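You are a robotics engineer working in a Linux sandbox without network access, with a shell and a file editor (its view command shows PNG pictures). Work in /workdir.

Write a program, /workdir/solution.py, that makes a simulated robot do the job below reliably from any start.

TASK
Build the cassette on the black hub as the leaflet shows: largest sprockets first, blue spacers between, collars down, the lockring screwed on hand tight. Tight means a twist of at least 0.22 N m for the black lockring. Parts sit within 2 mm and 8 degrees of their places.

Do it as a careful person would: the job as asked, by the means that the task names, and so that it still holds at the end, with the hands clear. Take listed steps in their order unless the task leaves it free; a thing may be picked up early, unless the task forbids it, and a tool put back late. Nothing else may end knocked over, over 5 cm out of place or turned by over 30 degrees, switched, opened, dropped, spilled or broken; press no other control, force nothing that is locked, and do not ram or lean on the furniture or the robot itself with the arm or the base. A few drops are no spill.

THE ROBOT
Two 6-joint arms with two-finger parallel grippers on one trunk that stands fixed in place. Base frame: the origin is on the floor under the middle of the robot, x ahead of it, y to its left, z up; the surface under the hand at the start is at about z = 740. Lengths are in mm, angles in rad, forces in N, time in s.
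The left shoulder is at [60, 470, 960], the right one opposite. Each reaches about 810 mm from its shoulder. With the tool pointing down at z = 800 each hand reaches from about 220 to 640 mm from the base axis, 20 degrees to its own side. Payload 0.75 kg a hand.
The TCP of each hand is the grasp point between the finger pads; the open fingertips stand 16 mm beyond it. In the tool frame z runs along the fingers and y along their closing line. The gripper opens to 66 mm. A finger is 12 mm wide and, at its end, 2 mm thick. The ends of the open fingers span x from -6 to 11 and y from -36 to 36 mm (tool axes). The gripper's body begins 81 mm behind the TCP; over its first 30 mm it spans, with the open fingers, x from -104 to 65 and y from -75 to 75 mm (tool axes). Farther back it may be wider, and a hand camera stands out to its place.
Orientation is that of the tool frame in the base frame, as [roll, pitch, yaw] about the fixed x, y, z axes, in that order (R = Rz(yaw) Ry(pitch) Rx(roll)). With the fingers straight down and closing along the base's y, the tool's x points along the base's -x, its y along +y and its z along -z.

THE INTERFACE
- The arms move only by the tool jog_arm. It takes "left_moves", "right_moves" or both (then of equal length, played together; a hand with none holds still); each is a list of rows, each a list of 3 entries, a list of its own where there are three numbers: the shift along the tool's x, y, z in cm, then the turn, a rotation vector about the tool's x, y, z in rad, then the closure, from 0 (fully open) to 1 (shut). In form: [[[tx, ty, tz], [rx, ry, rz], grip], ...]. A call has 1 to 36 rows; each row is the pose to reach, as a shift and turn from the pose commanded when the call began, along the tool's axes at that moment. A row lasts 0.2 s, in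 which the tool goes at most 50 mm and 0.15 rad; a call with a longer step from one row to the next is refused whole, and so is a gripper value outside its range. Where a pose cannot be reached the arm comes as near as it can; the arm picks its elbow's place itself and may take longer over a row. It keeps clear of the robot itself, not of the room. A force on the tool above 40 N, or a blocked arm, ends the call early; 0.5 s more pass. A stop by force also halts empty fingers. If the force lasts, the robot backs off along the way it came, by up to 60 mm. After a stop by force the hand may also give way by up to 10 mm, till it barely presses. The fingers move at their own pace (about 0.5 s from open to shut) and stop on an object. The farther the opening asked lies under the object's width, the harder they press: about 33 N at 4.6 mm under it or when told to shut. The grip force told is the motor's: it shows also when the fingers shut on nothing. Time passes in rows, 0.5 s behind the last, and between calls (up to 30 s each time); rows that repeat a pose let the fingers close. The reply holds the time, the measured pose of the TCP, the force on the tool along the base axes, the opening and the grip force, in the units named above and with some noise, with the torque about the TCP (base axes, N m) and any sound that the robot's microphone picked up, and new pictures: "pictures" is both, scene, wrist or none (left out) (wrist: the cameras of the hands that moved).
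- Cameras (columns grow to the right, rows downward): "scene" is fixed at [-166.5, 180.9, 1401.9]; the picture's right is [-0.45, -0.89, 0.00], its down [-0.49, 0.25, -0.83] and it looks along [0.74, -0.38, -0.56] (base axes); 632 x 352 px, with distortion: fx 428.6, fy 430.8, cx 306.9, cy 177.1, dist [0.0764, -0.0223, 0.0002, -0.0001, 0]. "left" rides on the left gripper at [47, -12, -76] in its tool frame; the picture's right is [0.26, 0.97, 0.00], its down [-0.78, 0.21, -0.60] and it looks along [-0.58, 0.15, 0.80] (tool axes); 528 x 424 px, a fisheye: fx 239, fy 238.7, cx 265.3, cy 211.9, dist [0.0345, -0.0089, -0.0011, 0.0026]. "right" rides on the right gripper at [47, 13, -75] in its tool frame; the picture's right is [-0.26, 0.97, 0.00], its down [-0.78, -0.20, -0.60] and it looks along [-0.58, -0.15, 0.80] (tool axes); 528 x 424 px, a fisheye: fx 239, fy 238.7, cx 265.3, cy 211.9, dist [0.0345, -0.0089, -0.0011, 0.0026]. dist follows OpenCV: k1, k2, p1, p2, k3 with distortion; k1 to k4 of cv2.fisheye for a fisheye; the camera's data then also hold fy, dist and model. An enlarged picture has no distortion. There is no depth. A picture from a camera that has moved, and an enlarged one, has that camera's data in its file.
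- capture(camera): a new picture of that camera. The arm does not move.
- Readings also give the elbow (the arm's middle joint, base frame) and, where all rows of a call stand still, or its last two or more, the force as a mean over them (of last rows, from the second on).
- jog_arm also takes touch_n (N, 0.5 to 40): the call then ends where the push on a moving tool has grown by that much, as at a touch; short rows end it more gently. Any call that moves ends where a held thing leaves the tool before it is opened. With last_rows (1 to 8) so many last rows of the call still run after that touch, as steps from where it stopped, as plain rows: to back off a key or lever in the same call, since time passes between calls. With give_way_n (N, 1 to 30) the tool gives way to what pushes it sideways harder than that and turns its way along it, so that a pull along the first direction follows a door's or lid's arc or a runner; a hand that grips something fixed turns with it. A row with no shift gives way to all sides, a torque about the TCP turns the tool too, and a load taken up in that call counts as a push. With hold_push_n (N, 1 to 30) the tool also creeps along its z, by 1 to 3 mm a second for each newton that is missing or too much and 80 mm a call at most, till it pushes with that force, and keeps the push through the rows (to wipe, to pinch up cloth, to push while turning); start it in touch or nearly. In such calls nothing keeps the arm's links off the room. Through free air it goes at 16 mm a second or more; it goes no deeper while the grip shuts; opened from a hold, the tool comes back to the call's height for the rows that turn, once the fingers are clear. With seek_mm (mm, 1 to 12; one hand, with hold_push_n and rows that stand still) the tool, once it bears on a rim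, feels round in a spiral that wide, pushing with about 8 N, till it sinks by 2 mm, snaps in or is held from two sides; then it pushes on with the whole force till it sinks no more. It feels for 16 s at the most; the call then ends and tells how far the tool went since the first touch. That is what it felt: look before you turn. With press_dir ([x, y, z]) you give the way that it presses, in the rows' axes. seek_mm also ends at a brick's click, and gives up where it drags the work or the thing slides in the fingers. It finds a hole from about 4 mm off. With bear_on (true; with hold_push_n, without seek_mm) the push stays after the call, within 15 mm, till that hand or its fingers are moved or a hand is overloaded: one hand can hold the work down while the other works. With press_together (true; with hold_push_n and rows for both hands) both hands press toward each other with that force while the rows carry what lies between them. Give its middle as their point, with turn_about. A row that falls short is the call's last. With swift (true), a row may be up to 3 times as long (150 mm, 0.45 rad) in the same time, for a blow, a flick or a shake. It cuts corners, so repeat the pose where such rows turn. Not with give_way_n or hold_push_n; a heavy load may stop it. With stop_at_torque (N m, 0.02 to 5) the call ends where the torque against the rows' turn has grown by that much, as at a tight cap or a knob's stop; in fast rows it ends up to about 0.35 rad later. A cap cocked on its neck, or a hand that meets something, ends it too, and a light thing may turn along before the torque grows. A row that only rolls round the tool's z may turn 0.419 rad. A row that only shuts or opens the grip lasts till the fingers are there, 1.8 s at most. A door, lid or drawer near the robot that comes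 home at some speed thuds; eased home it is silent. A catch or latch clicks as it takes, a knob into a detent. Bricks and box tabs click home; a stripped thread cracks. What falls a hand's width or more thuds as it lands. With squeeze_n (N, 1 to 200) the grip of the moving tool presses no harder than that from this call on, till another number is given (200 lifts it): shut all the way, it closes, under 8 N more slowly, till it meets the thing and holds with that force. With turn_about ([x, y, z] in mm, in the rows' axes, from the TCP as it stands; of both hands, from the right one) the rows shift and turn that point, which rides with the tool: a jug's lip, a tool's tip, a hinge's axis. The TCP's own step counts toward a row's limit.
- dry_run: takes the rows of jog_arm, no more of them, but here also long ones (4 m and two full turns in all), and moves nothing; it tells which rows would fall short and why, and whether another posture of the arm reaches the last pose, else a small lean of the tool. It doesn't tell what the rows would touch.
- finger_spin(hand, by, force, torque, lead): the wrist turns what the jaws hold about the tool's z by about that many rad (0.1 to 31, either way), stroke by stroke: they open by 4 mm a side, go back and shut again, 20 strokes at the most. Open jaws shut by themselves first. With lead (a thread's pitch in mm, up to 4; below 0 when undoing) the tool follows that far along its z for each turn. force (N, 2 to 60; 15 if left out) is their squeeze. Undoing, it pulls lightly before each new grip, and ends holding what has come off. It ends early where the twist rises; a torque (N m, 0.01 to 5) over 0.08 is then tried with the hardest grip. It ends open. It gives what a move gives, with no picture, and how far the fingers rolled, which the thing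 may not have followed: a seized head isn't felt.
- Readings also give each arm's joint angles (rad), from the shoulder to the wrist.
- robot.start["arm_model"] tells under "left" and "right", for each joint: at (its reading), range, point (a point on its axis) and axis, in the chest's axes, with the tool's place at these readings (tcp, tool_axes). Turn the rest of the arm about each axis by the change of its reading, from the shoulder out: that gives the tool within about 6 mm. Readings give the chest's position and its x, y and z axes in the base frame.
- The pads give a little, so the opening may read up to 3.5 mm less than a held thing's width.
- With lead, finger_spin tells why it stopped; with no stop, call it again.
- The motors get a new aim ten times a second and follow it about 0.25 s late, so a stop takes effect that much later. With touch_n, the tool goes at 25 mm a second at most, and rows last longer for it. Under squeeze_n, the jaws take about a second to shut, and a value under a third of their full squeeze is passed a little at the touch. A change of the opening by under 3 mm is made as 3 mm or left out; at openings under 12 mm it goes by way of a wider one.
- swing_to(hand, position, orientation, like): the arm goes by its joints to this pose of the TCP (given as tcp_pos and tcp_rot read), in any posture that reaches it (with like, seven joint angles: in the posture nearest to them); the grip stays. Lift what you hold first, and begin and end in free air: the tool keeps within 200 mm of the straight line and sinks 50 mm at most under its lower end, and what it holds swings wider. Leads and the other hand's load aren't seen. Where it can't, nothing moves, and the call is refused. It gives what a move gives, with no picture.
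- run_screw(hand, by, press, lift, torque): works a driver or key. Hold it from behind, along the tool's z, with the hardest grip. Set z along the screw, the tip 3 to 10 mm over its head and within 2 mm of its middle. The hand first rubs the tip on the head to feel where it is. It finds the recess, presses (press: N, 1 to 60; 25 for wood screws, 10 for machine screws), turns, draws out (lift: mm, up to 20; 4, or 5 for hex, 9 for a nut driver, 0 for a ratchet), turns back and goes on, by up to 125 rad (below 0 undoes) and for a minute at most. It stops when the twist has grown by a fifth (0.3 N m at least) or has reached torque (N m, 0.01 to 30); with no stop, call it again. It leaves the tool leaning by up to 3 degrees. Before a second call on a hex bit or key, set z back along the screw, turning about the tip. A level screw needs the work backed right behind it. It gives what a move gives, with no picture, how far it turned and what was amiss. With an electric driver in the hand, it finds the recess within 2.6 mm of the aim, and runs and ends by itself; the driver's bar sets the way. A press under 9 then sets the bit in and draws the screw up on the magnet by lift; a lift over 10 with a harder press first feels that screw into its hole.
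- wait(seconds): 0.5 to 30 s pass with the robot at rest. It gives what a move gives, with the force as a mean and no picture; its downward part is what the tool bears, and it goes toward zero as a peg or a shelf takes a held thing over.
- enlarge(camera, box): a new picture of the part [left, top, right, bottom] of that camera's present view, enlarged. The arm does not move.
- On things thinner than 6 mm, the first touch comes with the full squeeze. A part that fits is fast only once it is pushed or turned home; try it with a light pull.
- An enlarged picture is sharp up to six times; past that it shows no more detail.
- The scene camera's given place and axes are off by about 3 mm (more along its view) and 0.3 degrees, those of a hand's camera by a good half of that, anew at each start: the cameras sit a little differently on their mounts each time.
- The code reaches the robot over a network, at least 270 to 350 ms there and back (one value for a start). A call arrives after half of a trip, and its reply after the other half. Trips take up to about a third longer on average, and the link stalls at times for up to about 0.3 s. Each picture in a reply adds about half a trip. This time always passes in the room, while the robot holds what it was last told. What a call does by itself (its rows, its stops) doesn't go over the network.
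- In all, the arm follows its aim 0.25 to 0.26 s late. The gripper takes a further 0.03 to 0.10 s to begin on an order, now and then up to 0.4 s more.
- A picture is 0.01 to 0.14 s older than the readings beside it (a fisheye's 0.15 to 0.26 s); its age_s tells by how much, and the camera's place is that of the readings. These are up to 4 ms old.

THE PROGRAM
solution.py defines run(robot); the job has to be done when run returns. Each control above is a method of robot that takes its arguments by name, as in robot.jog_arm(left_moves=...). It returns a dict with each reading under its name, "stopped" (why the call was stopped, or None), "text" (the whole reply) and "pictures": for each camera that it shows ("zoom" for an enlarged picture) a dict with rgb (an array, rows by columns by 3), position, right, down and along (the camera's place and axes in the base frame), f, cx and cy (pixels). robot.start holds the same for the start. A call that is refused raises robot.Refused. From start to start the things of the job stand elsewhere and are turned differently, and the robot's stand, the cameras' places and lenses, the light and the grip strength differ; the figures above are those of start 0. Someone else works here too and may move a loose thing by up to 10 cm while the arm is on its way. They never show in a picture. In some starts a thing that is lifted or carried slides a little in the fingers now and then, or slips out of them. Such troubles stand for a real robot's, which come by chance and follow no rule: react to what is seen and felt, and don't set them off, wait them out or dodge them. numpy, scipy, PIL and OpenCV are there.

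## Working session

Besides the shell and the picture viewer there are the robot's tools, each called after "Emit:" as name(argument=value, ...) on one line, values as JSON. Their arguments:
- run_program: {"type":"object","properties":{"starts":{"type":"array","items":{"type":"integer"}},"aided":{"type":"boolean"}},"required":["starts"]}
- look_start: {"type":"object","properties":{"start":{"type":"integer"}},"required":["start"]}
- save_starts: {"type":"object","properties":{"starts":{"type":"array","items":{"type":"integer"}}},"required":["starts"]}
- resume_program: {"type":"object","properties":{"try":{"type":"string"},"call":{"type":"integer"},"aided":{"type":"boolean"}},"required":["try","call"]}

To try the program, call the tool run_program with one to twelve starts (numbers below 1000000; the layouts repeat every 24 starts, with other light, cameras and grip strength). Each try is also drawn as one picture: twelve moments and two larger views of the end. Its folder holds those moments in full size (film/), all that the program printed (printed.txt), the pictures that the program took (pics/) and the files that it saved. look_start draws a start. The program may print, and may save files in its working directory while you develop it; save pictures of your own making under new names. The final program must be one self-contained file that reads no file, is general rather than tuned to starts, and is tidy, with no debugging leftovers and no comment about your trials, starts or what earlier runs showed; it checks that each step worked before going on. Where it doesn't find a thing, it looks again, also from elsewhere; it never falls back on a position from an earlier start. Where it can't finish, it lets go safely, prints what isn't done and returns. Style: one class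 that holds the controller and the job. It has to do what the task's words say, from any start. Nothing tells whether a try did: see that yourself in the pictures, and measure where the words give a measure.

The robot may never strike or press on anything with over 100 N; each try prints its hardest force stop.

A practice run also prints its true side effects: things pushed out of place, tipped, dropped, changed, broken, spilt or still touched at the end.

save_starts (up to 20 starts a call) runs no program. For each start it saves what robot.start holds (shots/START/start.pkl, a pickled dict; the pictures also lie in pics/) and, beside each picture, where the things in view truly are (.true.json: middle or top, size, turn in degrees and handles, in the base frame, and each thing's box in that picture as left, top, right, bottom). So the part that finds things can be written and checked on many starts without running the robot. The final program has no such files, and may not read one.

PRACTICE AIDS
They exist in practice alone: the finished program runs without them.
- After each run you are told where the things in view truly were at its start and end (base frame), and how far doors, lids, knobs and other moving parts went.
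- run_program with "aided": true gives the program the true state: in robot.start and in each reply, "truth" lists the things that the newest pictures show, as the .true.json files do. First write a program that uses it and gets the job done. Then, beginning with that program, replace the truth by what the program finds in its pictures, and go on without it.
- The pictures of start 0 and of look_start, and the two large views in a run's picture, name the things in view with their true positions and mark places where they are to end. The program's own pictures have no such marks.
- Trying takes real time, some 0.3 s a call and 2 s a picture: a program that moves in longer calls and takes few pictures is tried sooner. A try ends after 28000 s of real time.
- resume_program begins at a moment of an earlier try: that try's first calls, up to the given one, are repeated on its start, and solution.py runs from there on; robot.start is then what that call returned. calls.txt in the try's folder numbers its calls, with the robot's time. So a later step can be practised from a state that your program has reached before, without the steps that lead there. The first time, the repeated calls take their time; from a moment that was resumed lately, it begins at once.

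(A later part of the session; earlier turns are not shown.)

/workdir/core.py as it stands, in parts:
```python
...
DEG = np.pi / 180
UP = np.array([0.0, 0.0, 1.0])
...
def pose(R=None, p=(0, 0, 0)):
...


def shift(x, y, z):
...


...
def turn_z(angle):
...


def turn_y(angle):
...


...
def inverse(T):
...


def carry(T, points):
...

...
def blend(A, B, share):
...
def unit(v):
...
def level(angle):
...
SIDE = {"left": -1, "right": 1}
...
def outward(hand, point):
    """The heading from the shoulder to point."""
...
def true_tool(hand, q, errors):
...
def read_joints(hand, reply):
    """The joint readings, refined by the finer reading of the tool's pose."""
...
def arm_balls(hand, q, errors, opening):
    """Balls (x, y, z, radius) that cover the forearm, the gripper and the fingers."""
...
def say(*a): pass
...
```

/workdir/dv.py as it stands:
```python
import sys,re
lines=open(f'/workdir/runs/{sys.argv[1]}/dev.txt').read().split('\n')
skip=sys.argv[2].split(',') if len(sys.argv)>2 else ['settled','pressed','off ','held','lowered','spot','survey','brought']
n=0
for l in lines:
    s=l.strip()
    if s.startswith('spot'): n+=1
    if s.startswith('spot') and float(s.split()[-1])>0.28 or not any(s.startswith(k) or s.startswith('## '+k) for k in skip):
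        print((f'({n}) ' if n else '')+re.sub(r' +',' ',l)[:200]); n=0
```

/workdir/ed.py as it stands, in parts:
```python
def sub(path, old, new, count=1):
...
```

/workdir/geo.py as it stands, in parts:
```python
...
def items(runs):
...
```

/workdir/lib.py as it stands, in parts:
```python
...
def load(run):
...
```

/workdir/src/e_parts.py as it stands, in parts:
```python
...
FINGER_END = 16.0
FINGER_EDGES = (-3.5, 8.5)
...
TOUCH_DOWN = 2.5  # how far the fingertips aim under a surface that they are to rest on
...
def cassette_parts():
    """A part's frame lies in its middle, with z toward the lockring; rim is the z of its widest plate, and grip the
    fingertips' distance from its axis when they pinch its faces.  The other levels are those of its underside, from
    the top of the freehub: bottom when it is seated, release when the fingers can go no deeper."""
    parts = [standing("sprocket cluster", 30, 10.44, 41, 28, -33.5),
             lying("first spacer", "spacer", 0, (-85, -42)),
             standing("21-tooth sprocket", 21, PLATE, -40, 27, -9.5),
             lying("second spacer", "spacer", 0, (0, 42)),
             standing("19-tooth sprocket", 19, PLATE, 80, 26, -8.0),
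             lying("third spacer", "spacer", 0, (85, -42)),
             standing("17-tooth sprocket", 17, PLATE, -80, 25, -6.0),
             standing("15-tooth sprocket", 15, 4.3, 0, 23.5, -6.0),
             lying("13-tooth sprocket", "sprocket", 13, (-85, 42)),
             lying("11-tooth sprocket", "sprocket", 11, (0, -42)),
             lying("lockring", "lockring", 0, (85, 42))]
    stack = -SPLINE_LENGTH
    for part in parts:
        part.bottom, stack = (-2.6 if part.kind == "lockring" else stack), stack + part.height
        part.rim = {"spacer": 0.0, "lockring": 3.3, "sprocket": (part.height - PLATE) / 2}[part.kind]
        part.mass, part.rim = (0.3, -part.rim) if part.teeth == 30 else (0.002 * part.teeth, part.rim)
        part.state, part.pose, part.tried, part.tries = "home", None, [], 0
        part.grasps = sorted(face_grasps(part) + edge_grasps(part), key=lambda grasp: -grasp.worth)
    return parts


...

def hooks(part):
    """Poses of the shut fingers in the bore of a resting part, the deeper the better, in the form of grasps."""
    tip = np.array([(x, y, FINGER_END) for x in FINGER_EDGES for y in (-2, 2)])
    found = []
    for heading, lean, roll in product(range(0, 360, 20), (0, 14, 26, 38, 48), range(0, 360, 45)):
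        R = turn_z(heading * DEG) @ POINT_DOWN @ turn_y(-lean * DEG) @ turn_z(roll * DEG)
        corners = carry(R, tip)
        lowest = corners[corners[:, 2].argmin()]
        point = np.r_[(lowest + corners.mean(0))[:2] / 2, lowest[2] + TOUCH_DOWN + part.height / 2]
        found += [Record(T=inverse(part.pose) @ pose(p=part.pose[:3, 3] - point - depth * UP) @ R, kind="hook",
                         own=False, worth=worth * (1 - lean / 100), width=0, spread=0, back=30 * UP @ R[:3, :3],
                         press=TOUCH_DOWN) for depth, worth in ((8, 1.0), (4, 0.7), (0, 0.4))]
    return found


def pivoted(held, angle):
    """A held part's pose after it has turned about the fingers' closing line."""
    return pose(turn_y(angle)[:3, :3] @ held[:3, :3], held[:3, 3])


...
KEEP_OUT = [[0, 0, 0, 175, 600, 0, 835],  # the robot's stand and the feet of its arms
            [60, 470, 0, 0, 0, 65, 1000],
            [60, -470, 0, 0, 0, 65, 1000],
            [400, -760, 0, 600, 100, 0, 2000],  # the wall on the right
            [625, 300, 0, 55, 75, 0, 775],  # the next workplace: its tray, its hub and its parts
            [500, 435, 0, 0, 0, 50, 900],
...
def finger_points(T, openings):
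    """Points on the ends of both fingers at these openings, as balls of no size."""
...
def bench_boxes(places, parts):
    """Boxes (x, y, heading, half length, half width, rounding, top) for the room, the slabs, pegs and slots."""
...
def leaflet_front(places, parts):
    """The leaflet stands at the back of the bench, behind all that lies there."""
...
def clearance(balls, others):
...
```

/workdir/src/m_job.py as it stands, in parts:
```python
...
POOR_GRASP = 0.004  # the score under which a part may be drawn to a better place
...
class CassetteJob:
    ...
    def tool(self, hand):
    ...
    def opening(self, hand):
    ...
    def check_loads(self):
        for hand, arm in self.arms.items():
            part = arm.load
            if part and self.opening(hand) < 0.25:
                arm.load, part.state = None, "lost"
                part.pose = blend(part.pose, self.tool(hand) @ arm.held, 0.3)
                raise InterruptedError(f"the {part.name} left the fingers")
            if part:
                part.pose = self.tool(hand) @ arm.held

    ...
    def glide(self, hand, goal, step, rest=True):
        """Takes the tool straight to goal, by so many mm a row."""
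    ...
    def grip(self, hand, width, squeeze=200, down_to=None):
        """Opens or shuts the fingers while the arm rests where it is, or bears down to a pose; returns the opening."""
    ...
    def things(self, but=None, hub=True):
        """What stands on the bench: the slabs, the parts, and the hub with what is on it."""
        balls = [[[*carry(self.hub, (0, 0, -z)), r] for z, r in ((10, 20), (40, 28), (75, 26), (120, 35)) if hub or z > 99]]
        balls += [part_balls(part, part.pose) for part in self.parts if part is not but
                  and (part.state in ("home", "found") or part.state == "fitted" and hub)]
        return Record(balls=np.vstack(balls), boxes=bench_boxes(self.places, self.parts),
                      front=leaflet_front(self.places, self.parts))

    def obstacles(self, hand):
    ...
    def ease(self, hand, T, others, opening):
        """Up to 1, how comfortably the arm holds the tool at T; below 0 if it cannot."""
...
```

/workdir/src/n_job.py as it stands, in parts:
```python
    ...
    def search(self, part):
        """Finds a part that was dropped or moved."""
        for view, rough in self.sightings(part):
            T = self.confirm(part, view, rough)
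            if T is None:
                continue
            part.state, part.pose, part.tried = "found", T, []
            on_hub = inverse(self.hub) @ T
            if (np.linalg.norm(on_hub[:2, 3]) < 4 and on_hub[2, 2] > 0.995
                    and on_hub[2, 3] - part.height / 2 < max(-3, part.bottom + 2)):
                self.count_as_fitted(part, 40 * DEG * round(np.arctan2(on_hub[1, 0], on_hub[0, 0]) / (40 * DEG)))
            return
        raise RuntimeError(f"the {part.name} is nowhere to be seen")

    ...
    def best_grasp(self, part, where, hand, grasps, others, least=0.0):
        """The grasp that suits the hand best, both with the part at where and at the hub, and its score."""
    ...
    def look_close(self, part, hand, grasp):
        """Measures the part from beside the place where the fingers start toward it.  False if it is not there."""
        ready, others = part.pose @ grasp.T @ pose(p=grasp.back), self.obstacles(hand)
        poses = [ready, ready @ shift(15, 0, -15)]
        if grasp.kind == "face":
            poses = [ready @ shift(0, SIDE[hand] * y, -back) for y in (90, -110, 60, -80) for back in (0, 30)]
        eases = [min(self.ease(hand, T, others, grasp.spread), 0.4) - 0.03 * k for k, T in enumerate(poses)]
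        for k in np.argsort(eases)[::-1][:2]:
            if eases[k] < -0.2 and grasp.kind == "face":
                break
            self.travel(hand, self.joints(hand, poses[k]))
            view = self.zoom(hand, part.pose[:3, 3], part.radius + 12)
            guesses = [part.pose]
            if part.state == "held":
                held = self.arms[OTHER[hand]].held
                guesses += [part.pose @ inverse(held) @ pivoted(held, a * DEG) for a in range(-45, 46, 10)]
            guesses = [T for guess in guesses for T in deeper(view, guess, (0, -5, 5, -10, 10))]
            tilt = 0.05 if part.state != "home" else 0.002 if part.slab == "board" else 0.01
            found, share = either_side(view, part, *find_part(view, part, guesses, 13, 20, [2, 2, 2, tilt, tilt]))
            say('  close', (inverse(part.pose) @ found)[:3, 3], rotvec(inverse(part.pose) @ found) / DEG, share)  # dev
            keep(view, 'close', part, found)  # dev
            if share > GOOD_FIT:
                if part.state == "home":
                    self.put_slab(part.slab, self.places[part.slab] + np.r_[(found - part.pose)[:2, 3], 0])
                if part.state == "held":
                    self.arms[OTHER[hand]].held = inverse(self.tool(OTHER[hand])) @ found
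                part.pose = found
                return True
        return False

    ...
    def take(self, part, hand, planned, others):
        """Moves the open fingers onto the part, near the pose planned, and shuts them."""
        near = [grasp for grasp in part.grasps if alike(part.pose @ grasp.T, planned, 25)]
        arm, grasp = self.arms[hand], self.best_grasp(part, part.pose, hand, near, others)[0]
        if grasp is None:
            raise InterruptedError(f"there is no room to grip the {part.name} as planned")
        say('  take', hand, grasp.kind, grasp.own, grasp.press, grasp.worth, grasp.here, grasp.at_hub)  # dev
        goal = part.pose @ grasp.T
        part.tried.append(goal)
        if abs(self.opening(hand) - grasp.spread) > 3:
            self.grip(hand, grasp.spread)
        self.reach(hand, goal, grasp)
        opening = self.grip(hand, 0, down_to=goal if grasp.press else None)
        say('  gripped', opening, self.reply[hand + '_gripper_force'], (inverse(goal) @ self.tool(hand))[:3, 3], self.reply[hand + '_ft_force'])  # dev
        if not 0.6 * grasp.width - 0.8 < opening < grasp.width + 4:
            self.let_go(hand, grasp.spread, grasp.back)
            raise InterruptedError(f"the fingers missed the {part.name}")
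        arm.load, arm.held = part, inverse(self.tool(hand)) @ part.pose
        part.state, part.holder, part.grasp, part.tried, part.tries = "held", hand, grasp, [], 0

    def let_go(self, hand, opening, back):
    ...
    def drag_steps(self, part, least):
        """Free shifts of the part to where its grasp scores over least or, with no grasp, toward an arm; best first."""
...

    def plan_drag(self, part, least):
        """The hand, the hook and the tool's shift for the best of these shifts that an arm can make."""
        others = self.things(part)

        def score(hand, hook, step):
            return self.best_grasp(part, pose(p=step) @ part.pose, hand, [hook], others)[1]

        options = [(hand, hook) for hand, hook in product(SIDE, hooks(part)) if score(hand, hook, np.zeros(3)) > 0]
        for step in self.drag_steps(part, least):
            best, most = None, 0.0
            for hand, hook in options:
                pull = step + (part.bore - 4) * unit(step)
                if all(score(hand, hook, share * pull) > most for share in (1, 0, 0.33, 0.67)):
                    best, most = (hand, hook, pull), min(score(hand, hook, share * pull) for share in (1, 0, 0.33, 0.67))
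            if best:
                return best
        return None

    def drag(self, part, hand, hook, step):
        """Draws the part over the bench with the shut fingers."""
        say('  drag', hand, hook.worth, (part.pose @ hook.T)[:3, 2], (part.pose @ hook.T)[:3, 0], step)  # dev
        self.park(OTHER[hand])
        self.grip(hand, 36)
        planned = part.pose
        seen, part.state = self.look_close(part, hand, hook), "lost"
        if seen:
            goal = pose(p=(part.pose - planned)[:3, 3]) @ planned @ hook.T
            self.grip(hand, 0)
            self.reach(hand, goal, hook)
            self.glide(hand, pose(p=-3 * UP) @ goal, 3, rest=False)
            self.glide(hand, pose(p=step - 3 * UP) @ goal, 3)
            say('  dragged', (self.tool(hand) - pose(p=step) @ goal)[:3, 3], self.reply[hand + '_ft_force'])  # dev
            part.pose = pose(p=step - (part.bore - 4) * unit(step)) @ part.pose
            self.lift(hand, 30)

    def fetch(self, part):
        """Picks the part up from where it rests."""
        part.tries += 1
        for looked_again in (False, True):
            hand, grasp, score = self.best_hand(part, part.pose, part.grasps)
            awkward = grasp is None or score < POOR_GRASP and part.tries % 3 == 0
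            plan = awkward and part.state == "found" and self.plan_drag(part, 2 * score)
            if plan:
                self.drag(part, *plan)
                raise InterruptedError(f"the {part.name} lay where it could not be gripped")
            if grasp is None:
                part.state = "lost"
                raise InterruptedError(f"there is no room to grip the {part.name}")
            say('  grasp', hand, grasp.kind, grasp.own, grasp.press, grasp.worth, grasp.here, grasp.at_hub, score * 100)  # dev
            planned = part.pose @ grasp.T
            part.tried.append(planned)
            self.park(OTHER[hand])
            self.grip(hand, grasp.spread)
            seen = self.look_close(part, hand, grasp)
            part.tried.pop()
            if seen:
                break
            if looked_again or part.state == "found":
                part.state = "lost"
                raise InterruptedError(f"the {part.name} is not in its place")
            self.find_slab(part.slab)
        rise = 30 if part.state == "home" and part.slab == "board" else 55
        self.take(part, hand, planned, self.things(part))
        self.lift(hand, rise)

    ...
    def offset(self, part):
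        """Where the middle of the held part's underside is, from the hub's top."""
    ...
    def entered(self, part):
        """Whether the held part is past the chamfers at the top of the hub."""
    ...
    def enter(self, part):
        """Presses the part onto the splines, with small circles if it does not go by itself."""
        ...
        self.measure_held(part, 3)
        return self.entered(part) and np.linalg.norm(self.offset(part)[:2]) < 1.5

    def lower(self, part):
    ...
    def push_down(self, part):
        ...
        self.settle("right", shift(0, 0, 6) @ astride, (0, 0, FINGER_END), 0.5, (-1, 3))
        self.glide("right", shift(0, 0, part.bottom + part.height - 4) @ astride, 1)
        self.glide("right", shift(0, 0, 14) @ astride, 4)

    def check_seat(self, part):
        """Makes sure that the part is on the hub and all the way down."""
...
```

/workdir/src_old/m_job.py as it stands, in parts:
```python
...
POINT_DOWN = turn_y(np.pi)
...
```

```bash
cd /workdir && awk '/## done 21-tooth/{f=1} f{print} /TROUBLE the second spacer is not/{exit}' runs/037_start12/dev.txt | cut -c1-200; python3 dv.py 037_start21 | head -90
```

```text
## done 21-tooth sprocket call 360 t 895.2 real 776
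  grasp right rim True 0.0 1.0 0.82 0.71 82.12
  close [-0.18  0.02  0.23] [ 0.06 -0.01  0.  ] 0.66
  take right rim True 0.0 1.0 0.82 0.71
    settled 11 1.42 -0.38
  gripped 40.5 22.8 [-1.21 -0.93  0.58] [-3.1, -1.6, 2.0]
  held [-0.73  0.35 -0.07] [0.02 0.11 0.  ] 0.48 hub [-0.25  0.63 -0.37] 0.72
       off [-0.9   0.07  8.41] [-0.04 -0.01 -0.15]
## brought second spacer call 384 t 936.7 real 811
    settled 0 0.57 5.23
  held [-0.09 -0.1   0.26] [-0.01  0.06  0.  ] 0.51 hub [-0.27  0.64 -0.26] 0.7
       off [-1.41 -0.02  5.45] [-0.02  0.43  0.18]
    settled 13 0.24 3.24
  pressed [-0.46  0.15 -4.66] [-9.9, -10.5, 6.2] 40.5
    wide 0.22
  held [0.09 0.02 0.02] [  0.26 -10.35  -0.03] 0.67 hub [ 0.03  0.67 -0.38] 0.71
       off [ 0.11 -0.01 -4.5 ] [  0.41 -10.43  -0.02]
  lowered -13.5 [-1.44 -0.25 -5.1 ] [4.8, 3.1, 6.5]
  seat [ 0.33  0.29 24.36] [ 0.81 -0.78 -0.  ] 0.14 hub [-0.45  0.32 -0.13] 0.63
  seat [-0.17  1.09 29.8 ] [-0.69 -2.75 -0.  ] 0.27 hub [ 0.22 -0.63 -0.27] 0.61
    settled 0 0.2 0.96
  seat [-0.25  0.1   1.08] [-1.38 -1.88 -0.  ] 0.14 hub [ 0.73  0.32 -0.32] 0.6
  seat [-0.36 -0.01  8.63] [1.08 2.6  0.  ] 0.14 hub [-0.28 -0.02 -0.1 ] 0.63
TROUBLE the second spacer is not on its seat
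hub [ 509.86 -103.89 897.14] [-0.12 1.31 0.14] [0. 0. 0.01] 0.78
 grasp left face True 0.0 1.0 0.45 0.34 37.58
 close [-0.05 -0.9 1.03] [-0.06 1.09 -0.12] 0.6
 take left face True 0.0 1.0 0.43 0.34
 gripped 10.0 28.7 [ 0.88 0.39 -0.58] [-2.9, 7.1, 0.0]
 wide 0.54
 seat [0.19 0.14 0.13] [ 0.03 -0.1 -0.04] 0.58 hub [ 0.02 -0.42 -0.12] 0.7
## done sprocket cluster call 74 t 189.3 real 125
 grasp right rim True 0.0 1.0 0.87 0.76 88.63
 close [-0.16 -1.36 -0.71] [-0.06 0.09 0. ] 0.69
 take right rim True 0.0 1.0 0.87 0.76
 gripped 40.4 28.7 [-0.15 0.37 -0.55] [-1.6, -2.2, -0.5]
call 87 heard thud
## drop first spacer [ 509.96 -104.73 923.03] [0. 0.01 1. ]
TROUBLE the first spacer left the fingers
(106)  spot [ 640. -340. 745.] [ 650.93 -381.71 758.51] [ 0.11 -0.07 0.99] 0.35
 confirm [ 656.29 -385.15 738.31] [ 0. -0. 1.] 0.74
 grasp right rim True 2.5 0.15 0.02 0.87 0.36
 close [-0.47 1.16 0.92] [-0.2 0.33 0. ] 0.62
 take right rim True 2.5 0.5 0.25 0.74
 gripped 40.2 29.0 [-1.12 1.39 -2.54] [1.8, 0.7, 8.5]
 seat [-0.49 0.46 2.15] [0.78 0.92 0. ] 0.32 hub [-0.01 0.57 -0.56] 0.77
## done first spacer call 268 t 470.4 real 425
 grasp left face True 0.0 1.0 0.75 0.34 39.33
 close [-0.54 -1.51 0.32] [-0.12 -0.08 2.44] 0.62
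 take left face True 0.0 1.0 0.77 0.34
 gripped 0.6 29.2 [ 0.2 -0.48 0.13] [-2.9, 2.4, -0.6]
call 281 heard thud
## drop 21-tooth sprocket [574.8 -5.42 952.34] [-0.02 -0.28 0.96]
TROUBLE the 21-tooth sprocket left the fingers
(3)  spot [578.1 0.08 745. ] [639.46 -0.55 739.14] [0. 0. 1.] 0.59
 confirm [638.12 0.26 738.43] [ 0. -0. 1.] 0.65
TROUBLE there is no room to grip the 21-tooth sprocket
(1)  spot [638.12 0.26 745. ] [638.06 0.53 739.42] [ 0.01 -0.01 1. ] 0.74
 confirm [637.93 0.21 738.73] [ 0. -0. 1.] 0.65
TROUBLE there is no room to grip the 21-tooth sprocket
(1)  spot [637.93 0.21 745. ] [637.93 0.3 739.1 ] [ 0.01 -0.01 1. ] 0.74
 confirm [638.02 0.3 738.6 ] [ 0. -0. 1.] 0.65
TROUBLE there is no room to grip the 21-tooth sprocket
(1)  spot [638.02 0.3 745. ] [638.15 0.34 739.25] [ 0.01 -0.01 1. ] 0.74
 confirm [637.94 0.27 738.45] [ 0. -0.01 1. ] 0.65
TROUBLE there is no room to grip the 21-tooth sprocket
(1)  spot [637.94 0.27 745. ] [637.93 0.27 739.56] [ 0.01 -0.01 1. ] 0.74
 confirm [638.11 0.4 738.63] [ 0. -0. 1.] 0.65
TROUBLE there is no room to grip the 21-tooth sprocket
(1)  spot [638.11 0.4 745. ] [638.02 0.37 739.27] [ 0.01 -0.01 1. ] 0.73
 confirm [637.97 0.29 738.54] [ 0. -0. 1.] 0.64
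TROUBLE there is no room to grip the 21-tooth sprocket
## GAVE UP 21-tooth sprocket there is no room to grip the 21-tooth sprocket lost
 grasp right rim True 0.0 1.0 0.84 0.76 88.23
 close [ 0.18 -0.33 -1.15] [-0.04 0.05 -0. ] 0.71
 take right rim True 0.0 1.0 0.84 0.76
 gripped 40.4 29.3 [0.18 0.13 0.24] [2.0, 0.0, 0.4]
 seat [-0.12 -0.01 1.59] [-0.13 1.51 -0. ] 0.46 hub [-0.51 0.31 -0.8 ] 0.78
## done second spacer call 356 t 678.9 real 612
 grasp left face True 0.0 1.0 0.23 0.28 24.17
 close [ 1.01 -0.32 -1.37] [-0.22 0.19 2.65] 0.54
 take left face True 0.0 1.0 0.23 0.28
 gripped 0.6 29.4 [ 0.16 -0.17 -0.25] [5.3, -7.9, -0.6]
 wide 0.59
 seat [-0.34 -0.1 0.13] [ 0.06 -0.07 -0.4 ] 0.48 hub [ 0.25 -0.23 -0.31] 0.75
## done 19-tooth sprocket call 395 t 765.7 real 690
 grasp right rim True 0.0 1.0 0.79 0.76 87.53
 close [ 0.26 0.68 -0.9 ] [-0.11 0.04 -0. ] 0.63
 take right rim True 0.0 1.0 0.79 0.76
 gripped 40.4 29.2 [ 0.02 0.11 -0.38] [-0.5, -0.9, 0.1]
call 407 heard thud
## drop third spacer [ 510.54 -104.84 926.2 ] [-0. -0. 1.]
TROUBLE the third spacer left the fingers
(73)  spot [ 230. -140. 745.] [ 230.83 -183.73 758.3 ] [0.19 0.25 0.95] 0.5
 confirm [ 227.54 -181.72 741.5 ] [-0.01 -0. 1. ] 0.74
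 grasp right rim True 2.5 0.5 0.78 0.74 42.79
 close [ 0.61 -1.36 -0.09] [-0.45 0.06 0. ] 0.63
 take right rim True 2.5 0.5 0.79 0.74
 gripped 40.2 29.2 [ 0.89 0.34 -3.09] [4.7, -0.7, 15.5]
 seat [0.14 0.67 1.92] [ 1.21 -0.53 0. ] 0.35 hub [-0.32 0.44 -0.47] 0.76
## done third spacer call 540 t 985.0 real 953
 grasp left face True 0.0 1.0 0.88 0.34 39.94
 close [ 0.16 -0.42 -0.63] [-0.08 0.15 2.49] 0.56
 take left face True 0.0 1.0 0.88 0.34
 gripped 0.6 28.8 [-0.1 -0.62 -0.16] [0.7, 0.4, 0.1]
 wide 0.59
 seat [-0.35 -0.02 -0.01] [ 0.01 -0.01 -0.53] 0.48 hub [ 0.27 -0.31 -0.12] 0.75
## done 17-tooth sprocket call 571 t 1061.0 real 1031
 grasp left face True 0.0 1.0 0.61 0.34 38.0
 close [ 0.14 2.82 -0.11] [-0.12 -0.17 -1.85] 0.5
 take left face True 0.0 1.0 0.61 0.34
 gripped 0.6 28.7 [ 1.4 -0.1 0.56] [2.4, -2.0, -0.5]
 wide 0.57
 wide 0.39
```

```bash
cd /workdir && python3 show.py 360 037_start12:361-425
```

```text
8
```

View /workdir/v/m.png

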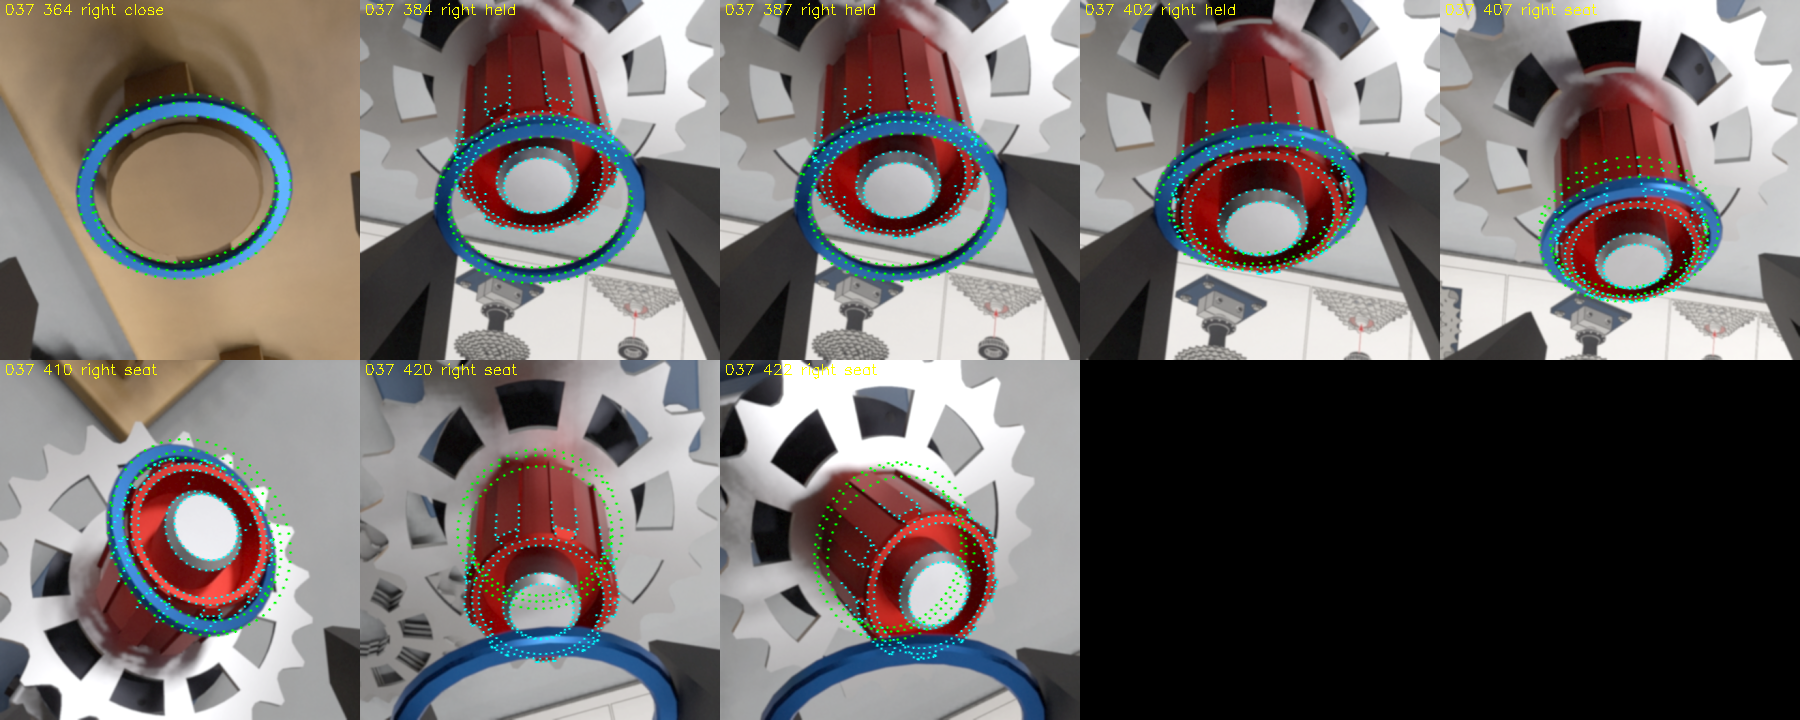

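```bash
cd /workdir && python3 show.py 360 037_start12:close | head -1; python3 show.py 360 037_start12:68-200
```

```text
35
20
```

View /workdir/v/m.png

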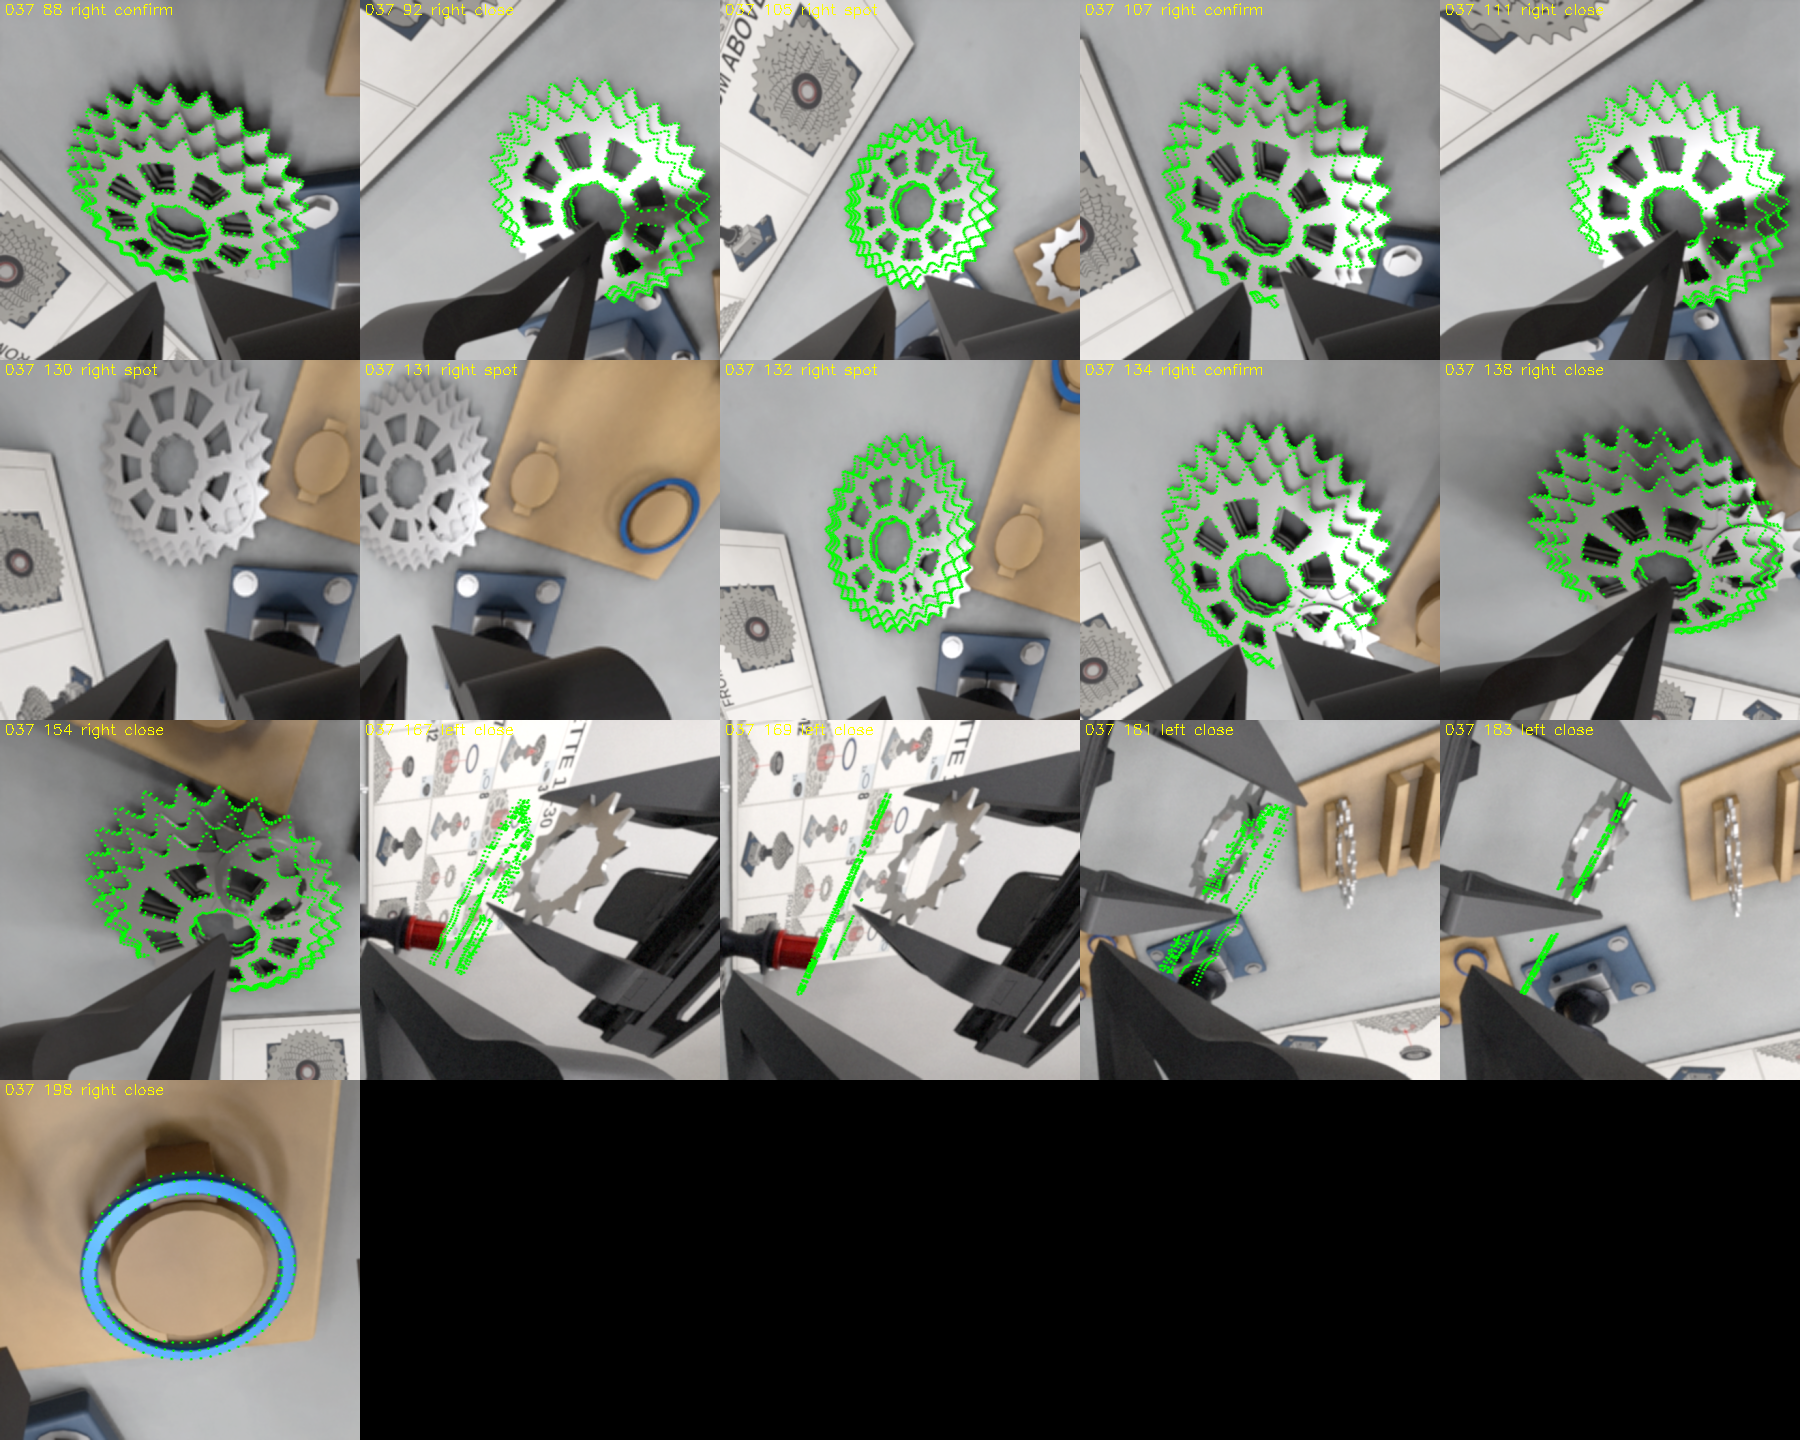

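```bash
cd /workdir && cat lib.py | head -30; cat dbg.py; cat > t_col.py <<'E'
from lib import *
import sys
D=load(sys.argv[1]); n=int(sys.argv[2])
for k in range(n-3,n+1):
    name,args,r=D.log[k-1]
    print(k,name,{a:(len(b) if isinstance(b,list) else b) for a,b in args.items()},r.get('stopped'))
    if 'left_tcp_pos' not in r: continue
    T={h:true_tool(h,read_joints(h,r),D.errors[h]) for h in SIDE}
    print(inverse(T['left'])@T['right'], r['left_opening'], r['right_opening'], r['left_ft_force'], r['right_ft_force'], r['left_moment'], r['right_moment'])
    B={h:arm_balls(h,read_joints(h,r),D.errors[h],r[h+'_opening']) for h in SIDE}
    d=cdist(B['left'][:,:3],B['right'][:,:3])-B['left'][:,3:]-B['right'][:,3]
    for f in np.argsort(d.ravel())[:4]:
        i,j=np.unravel_index(f,d.shape); print('   ',i,j,d[i,j].round(1))
E
python3 t_col.py 037_start12 273; python3 show.py 600 plain 037_start12:265-274
```

```text
import pickle, numpy as np, cv2, m
from core import *
np.set_printoptions(linewidth=200, suppress=True, precision=2)
def load(run):
    D = pickle.load(open(f'/workdir/runs/{run}/log.pkl', 'rb'))
    for k, d in enumerate(D['views']):
        D['views'][k] = Record(**d)
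    return Record(**D)
def bgr(rgb, gain=0.55, gamma=0.8):
    return np.ascontiguousarray((255 * np.clip(rgb * gain, 0, 1) ** gamma).astype('u1')[..., ::-1])
def grid(im, half, step, every=10):
    for v in np.arange(-(half // every) * every, half + 1, every):
        p = int(round((v + half) / step)); c = (0, 255, 0) if v == 0 else (0, 200, 200) if v % (5 * every) == 0 else (90, 90, 0)
        o = im.copy(); cv2.line(o, (p, 0), (p, im.shape[0]), c, 1); cv2.line(o, (0, p), (im.shape[1], p), c, 1); im = cv2.addWeighted(o, 0.5, im, 0.5, 0)
    return im
def dots(im, px, c=(0, 255, 0), s=1.0, r=1):
    for p in px:
        if np.all(np.abs(p) < 5000): cv2.circle(im, tuple(int(round(v)) for v in ((p + 0.5) * s - 0.5) * 16), int(r * 16), c, -1, cv2.LINE_AA, 4)
    return im
from lib import *
import sys
def job_from(run,n):
    job=CassetteJob.__new__(CassetteJob); vars(job).update(pickle.load(open(f'/workdir/runs/{run}/state_{n}.pkl','rb')))
    for p,f in zip(job.parts,cassette_parts()): p.grasps=f.grasps
    return job
def by_normal(c,n):
    n=unit(n); x=unit(np.cross(n,(0.3,1,0.1))); return pose(np.c_[x,np.cross(n,x),n],c)
270 jog_arm {'right_moves': 9} None
[[   0.55   -0.52   -0.65   25.13]
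 [   0.75   -0.03    0.66  -67.22]
 [  -0.36   -0.85    0.37 -100.28]
 [   0.      0.      0.      1.  ]] 26.9 20.4 [7.5, 4.1, -0.7] [-5.7, -12.9, 0.6] [-0.97, 0.59, 0.3] [-0.18, 0.35, 0.22]
    0 11 -3.0
    0 14 -2.8
    0 12 6.4
    0 15 6.7
271 enlarge {'camera': 'right', 'box': 4} None
272 jog_arm {'right_moves': 11} None
[[  0.6   -0.42  -0.68  25.36]
 [  0.77   0.09   0.63 -72.08]
 [ -0.2   -0.9    0.38 -92.69]
 [  0.     0.     0.     1.  ]] 26.9 25.0 [13.4, -5.7, -18.4] [-9.9, 12.9, 22.8] [1.4, 2.27, 0.14] [0.49, 0.48, 0.55]
    0 14 -6.5
    0 11 -1.1
    0 15 4.9
    0 12 9.2
273 jog_arm {'right_moves': 19} stopped in row 19 (right hand): the force on the tool passed its limit at 40 N (the readings are from after the stop) (hand on the other arm); the commanded pose is now the measured one
[[  0.53  -0.44  -0.73  25.57]
 [  0.83   0.09   0.55 -71.86]
 [ -0.18  -0.9    0.41 -92.19]
 [  0.     0.     0.     1.  ]] 26.9 25.9 [-0.1, 2.6, -3.2] [-2.2, -0.5, 0.2] [-0.09, 0.12, -0.12] [0.05, -0.14, -0.13]
    0 14 -7.4
    0 11 -0.6
    0 15 4.5
    0 12 9.8
1
```

View /workdir/v/m.png

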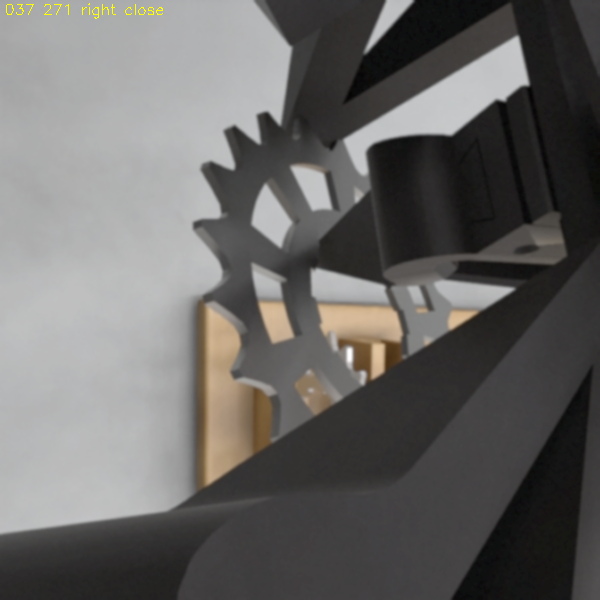

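```bash
cd /workdir && cp -r src src_v9 && cat ed.py && cat > e1.py <<'E'
from ed import sub
# lost when the fingers have shut further than the part allows
sub('m_job.py','''            if part and self.opening(hand) < 0.25:''','''            if part and self.opening(hand) < (arm.width - 3 if part.grasp.kind == "rim" else 0.25):''')
sub('n_job.py','''        arm.load, arm.held = part, inverse(self.tool(hand)) @ part.pose
        part.state, part.holder, part.grasp, part.tried, part.tries = "held", hand, grasp, [], 0
''','''        arm.load, arm.held, arm.width = part, inverse(self.tool(hand)) @ part.pose, opening
        part.state, part.holder, part.grasp, part.tries, part.slack = "held", hand, grasp, 0, 0
        if grasp.own and hand == part.hand:
            part.tried = []
''')
sub('n_job.py','''part.state, part.pose, part.tried = "found", T, []''','''part.state, part.pose = "found", T''')
sub('e_parts.py','''part.state, part.pose, part.tried, part.tries = "home", None, [], 0''','''part.state, part.pose, part.tried, part.tries, part.slack = "home", None, [], 0, 0''')
# slack
sub('m_job.py','''        """What stands on the bench: the slabs, the parts, and the hub with what is on it."""
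''','''        """What stands on the bench: the slabs, the parts, and the hub with what is on it.  Where the part to be
        left out is hard to get at, the margins around them shrink by its slack."""
''')
sub('m_job.py','''        return Record(balls=np.vstack(balls), boxes=bench_boxes(self.places, self.parts),
                      front=leaflet_front(self.places, self.parts))
''','''        balls, boxes, slack = np.vstack(balls), bench_boxes(self.places, self.parts), but.slack if but else 0
        balls[:, 3] -= slack
        boxes[len(KEEP_OUT):, 5:] -= slack
        return Record(balls=balls, boxes=boxes, front=leaflet_front(self.places, self.parts) + slack)
''')
# tilt at the entry
sub('n_job.py','''        return self.entered(part) and np.linalg.norm(self.offset(part)[:2]) < 1.5
''','''        upright = part.target[:3, 2] @ (self.tool(part.hand) @ self.arms[part.hand].held)[:3, 2] > np.cos(6 * DEG)
        return self.entered(part) and upright and np.linalg.norm(self.offset(part)[:2]) < 1.5
''')
sub('n_job.py','''        self.glide("right", shift(0, 0, part.bottom + part.height - 4) @ astride, 1)
''','''        self.glide("right", shift(0, 0, part.bottom + part.height - 4) @ astride, 1)
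        self.glide("right", shift(0, 0, 4) @ self.tool("right"), 2)
        self.grip("right", 52)
''')
# the way from the viewing pose
sub('n_job.py','''        eases = [min(self.ease(hand, T, others, grasp.spread), 0.4) - 0.03 * k for k, T in enumerate(poses)]
''','''        eases = [min(0.4, *(self.ease(hand, U, others, grasp.spread) for U in (T, blend(T, ready, 0.5))),
                     *(clearance(finger_points(blend(T, ready, share), [grasp.spread]), others) / 25
                       for share in (0, 0.3, 0.6))) - 0.03 * k for k, T in enumerate(poses)]
''')
# hooks
s=open('src/e_parts.py').read(); a=s.index('def hooks(part):'); b=s.index('def pivoted')
s=s[:a]+'''def hooks(part, hand):
    """Poses of the shut fingers, in the form of grasps, in the bore of a resting part, the deeper the better, or
    pressed on its upper face.  Their play is how far the fingers go before the part follows."""
    centre, upper = part.pose[:3, 3], np.sign(part.pose[2, 2]) * part.height / 2 * UP
    spots = [(centre - (part.height / 2 + depth) * UP, part.bore - 4, worth) for depth, worth in ((8, 1), (4, 0.7), (0, 0.4))]
    ring = np.clip(part.radius - 7, part.bore + 1.5, 42) * level(np.arange(12) * 30 * DEG)
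    spots += [(point, 0.0, 0.3) for point in carry(part.pose, ring + upper)]
    tip = np.array([(x, y, FINGER_END) for x in FINGER_EDGES for y in (-2, 2)])
    found = []
    for heading, lean, roll in product(range(-80, 81, 20), (0, 20, 38, 50), range(0, 360, 45)):
        R = turn_z(outward(hand, centre) + heading * DEG) @ POINT_DOWN @ turn_y(-lean * DEG) @ turn_z(roll * DEG)
        corners = carry(R, tip)
        lowest = corners[corners[:, 2].argmin()]
        point = np.r_[(lowest + corners.mean(0))[:2] / 2, lowest[2] + TOUCH_DOWN]
        found += [Record(T=inverse(part.pose) @ pose(p=spot - point) @ R, kind="hook", own=False, play=play, width=0,
                         worth=worth * (1 - lean / 100), spread=0, back=30 * UP @ R[:3, :3], press=TOUCH_DOWN)
                  for spot, play, worth in spots if lean or not heading]
    return found


'''+s[b:]
open('src/e_parts.py','w').write(s)
s=open('src/n_job.py').read(); a=s.index('    def plan_drag'); b=s.index('    def drag(self')
s=s[:a]+'''    def plan_drag(self, part, least):
        """The hand, the hook and the part's shift for the best of these shifts that an arm can make."""
        others = self.things(part)

        def score(hand, hook, step, floor=0.0):
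            pull = pose(p=step + hook.play * unit(step))
            return self.best_grasp(part, pull @ part.pose, hand, [hook], others, floor)[1]

        options = [(score(hand, hook, np.zeros(3)), hand, hook) for hand in SIDE for hook in hooks(part, hand)]
        options = sorted((option for option in options if option[0] > 0), key=lambda option: -option[0])[:150]
        for step in self.drag_steps(part, least):
            best, most = None, 0.0
            for at_start, hand, hook in options:
                if at_start > most and all(score(hand, hook, share * step, most) > most for share in (1, 0.33, 0.67)):
                    best = hand, hook, step
                    most = min(score(hand, hook, share * step) for share in (1, 0, 0.33, 0.67))
            if best:
                return best
        return None

'''+s[b:]
open('src/n_job.py','w').write(s)
sub('n_job.py','''            self.glide(hand, pose(p=step - 3 * UP) @ goal, 3)
''','''            self.glide(hand, pose(p=step + hook.play * unit(step) - 3 * UP) @ goal, 3)
''')
sub('n_job.py','''pose(p=step - (part.bore - 4) * unit(step)) @ part.pose''','''pose(p=step) @ part.pose''')
sub('n_job.py','''say('  drag', hand, hook.worth,''','''say('  drag', hand, hook.play, hook.worth,''')
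sub('n_job.py','''score < POOR_GRASP and part.tries % 3 == 0''','''score < POOR_GRASP and part.tries % 3''')
sub('n_job.py','''                part.state = "lost"
                raise InterruptedError(f"there is no room to grip the {part.name}")
''','''                part.state, part.slack = "lost", min(part.slack + 3, 9)
                raise InterruptedError(f"there is no room to grip the {part.name}")
''')
E
python3 e1.py && python3 build.py && cat t_drag.py t_map.py; cat src/zz_flat.py; ls runs/037_start21 runs/037_start12 | tr '\n' ' '
```

```text
def sub(path, old, new, count=1):
    path='/workdir/src/'+path; s=open(path).read(); assert old in s,(path,old); open(path,'w').write(s.replace(old,new,count))
from dbg import *
import time
def show(j,p,c,nv,steps=4):
  p.state,p.pose,p.tried='found',by_normal(c,nv),[]
  for k in range(steps):
    t0=time.time(); h,g,s=j.best_hand(p,p.pose,p.grasps); print(' '*k,p.name,p.pose[:3,3],h,g and (g.kind,g.worth,g.press,(p.pose@g.T)[:3,2]),'%.4f'%s,'%.1fs'%(time.time()-t0))
    if s>=POOR_GRASP: return
    t0=time.time(); pl=j.plan_drag(p,2*s); print('    drag',pl and (pl[0],round(pl[1].worth,2),(p.pose@pl[1].T)[:3,2],pl[2]),'%.1fs'%(time.time()-t0))
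    if not pl: return
    p.pose=pose(p=pl[2]-12.2*unit(pl[2]))@p.pose
if __name__=='__main__':
  j=job_from('035_start41',612); show(j,j.parts[8],(435.6,-136.2,755),(0.52,0.25,0.82))
  j=job_from('035_start41',400); print(j.places)
  for c in ((545,0,741),(560,60,741),(600,-20,741),(610,-130,741),(590,150,741),(380,-40,741),(230,0,741),(195,90,741)):
    show(j,j.parts[2],c,(0,0,1))
from dbg import *
import sys
def outcome(j,p,c,nv,steps=5):
  p.state,p.pose,p.tried='found',by_normal(c,nv),[]
  if overlap(p,shift(0,0,2)@p.pose,j.things(p))>25: return '#'
  for k in range(steps):
    h,g,s=j.best_hand(p,p.pose,p.grasps)
    if g: return str(k)
    pl=j.plan_drag(p,2*s)
    if not pl: return 'X' if k==0 else 'x'
    p.pose=pose(p=pl[2]-12.2*unit(pl[2]))@p.pose
  return '?'
run,n,i=sys.argv[1],int(sys.argv[2]),int(sys.argv[3])
j=job_from(run,n); p=j.parts[i]; print(p.name,j.places)
ys=range(240,-300,-30); print('    '+' '.join(f'{y:4d}' for y in ys))
for x in range(650,180,-30):
    print(x,' '.join('   '+outcome(j,p,(x,y,740+p.height/2),(0,0,1)) for y in ys),flush=True)
def probe(job):
    rng=np.random.default_rng(int(job.robot.start['left_tcp_pos'][0]*10))
    for hand in SIDE: job.fix_aim(hand, job.arms[hand].q)
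    job.insist(4,job.survey); job.insist(4,job.find_hub); mark(job,'surveyed')
    part=job.parts[(2,4,6)[int(job.robot.start['left_tcp_pos'][0]*10)%3]]; every=part.grasps
    job.fetch(part); job.put_down(part)
    real=job.grip; S=[200]
    job.grip=lambda hand,width,squeeze=200: real(hand,width,S[0] if width==0 else squeeze)
    for squeeze,lean in TRIALS:
        S[0]=squeeze
        try:
            part.grasps=every; job.search(part)
            part.grasps=[g for g in every if g.kind=='wall' and g.press and abs(np.arccos(abs(g.T[2,2]))/DEG-lean)<1 and g.worth>0.1]
            job.fetch(part); hand=part.holder; T=job.tool(hand); o=[job.opening(hand)]
            for vec in ((0.5,0,0),(-0.5,0,0),(0,0.5,0.6),(0,-0.4,-0.6),(0,0,0)):
                q=true_joints(hand,T@turn(vec),job.errors[hand])
                if joint_margin(q)>0.1: job.swing(hand,q)
                job.rest(hand); o.append(job.opening(hand))
            view=job.zoom(hand,part.pose[:3,3],part.radius+10)
            F,share=find_part(view,part,deeper(view,part.pose,(-3,0,3)),5,4,[2,2,2,0.05,0.05]); keep(view,'close',part,F)
            say('## RESULT held',part.name,squeeze,lean,hand,o,(inverse(part.pose)@F)[:3,3],rotvec(inverse(part.pose)@F)/DEG,share)
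            job.glide(hand,shift(0,0,-52)@T,6); part.state='lost'; job.let_go(hand,part.grasp.spread,part.grasp.back)
        except InterruptedError as e:
            say('## RESULT lost',part.name,squeeze,lean,e); part.state='lost'
            with suppress(InterruptedError): job.back_off()
TRIALS=[(s,l) for l in (14,0) for s in (200,5,10)]*2
run=dev(probe)
runs/037_start12: calls.txt dev.txt film film.png log.pkl pics printed.txt solution.py state_1035.pkl state_1057.pkl state_1073.pkl state_1111.pkl state_1126.pkl state_1144.pkl state_1352.pkl state_1366.pkl state_1380.pkl state_1480.pkl state_210.pkl state_224.pkl state_323.pkl state_360.pkl state_37.pkl state_384.pkl  runs/037_start21: calls.txt dev.txt film film.png log.pkl pics printed.txt solution.py state_246.pkl state_268.pkl state_341.pkl state_356.pkl state_37.pkl state_380.pkl state_395.pkl state_526.pkl state_540.pkl state_55.pkl state_556.pkl state_571.pkl state_587.pkl state_603.pkl state_616.pkl state_630.pkl state_645.pkl state_658.pkl state_74.pkl state_753.pkl state_830.pkl 
```

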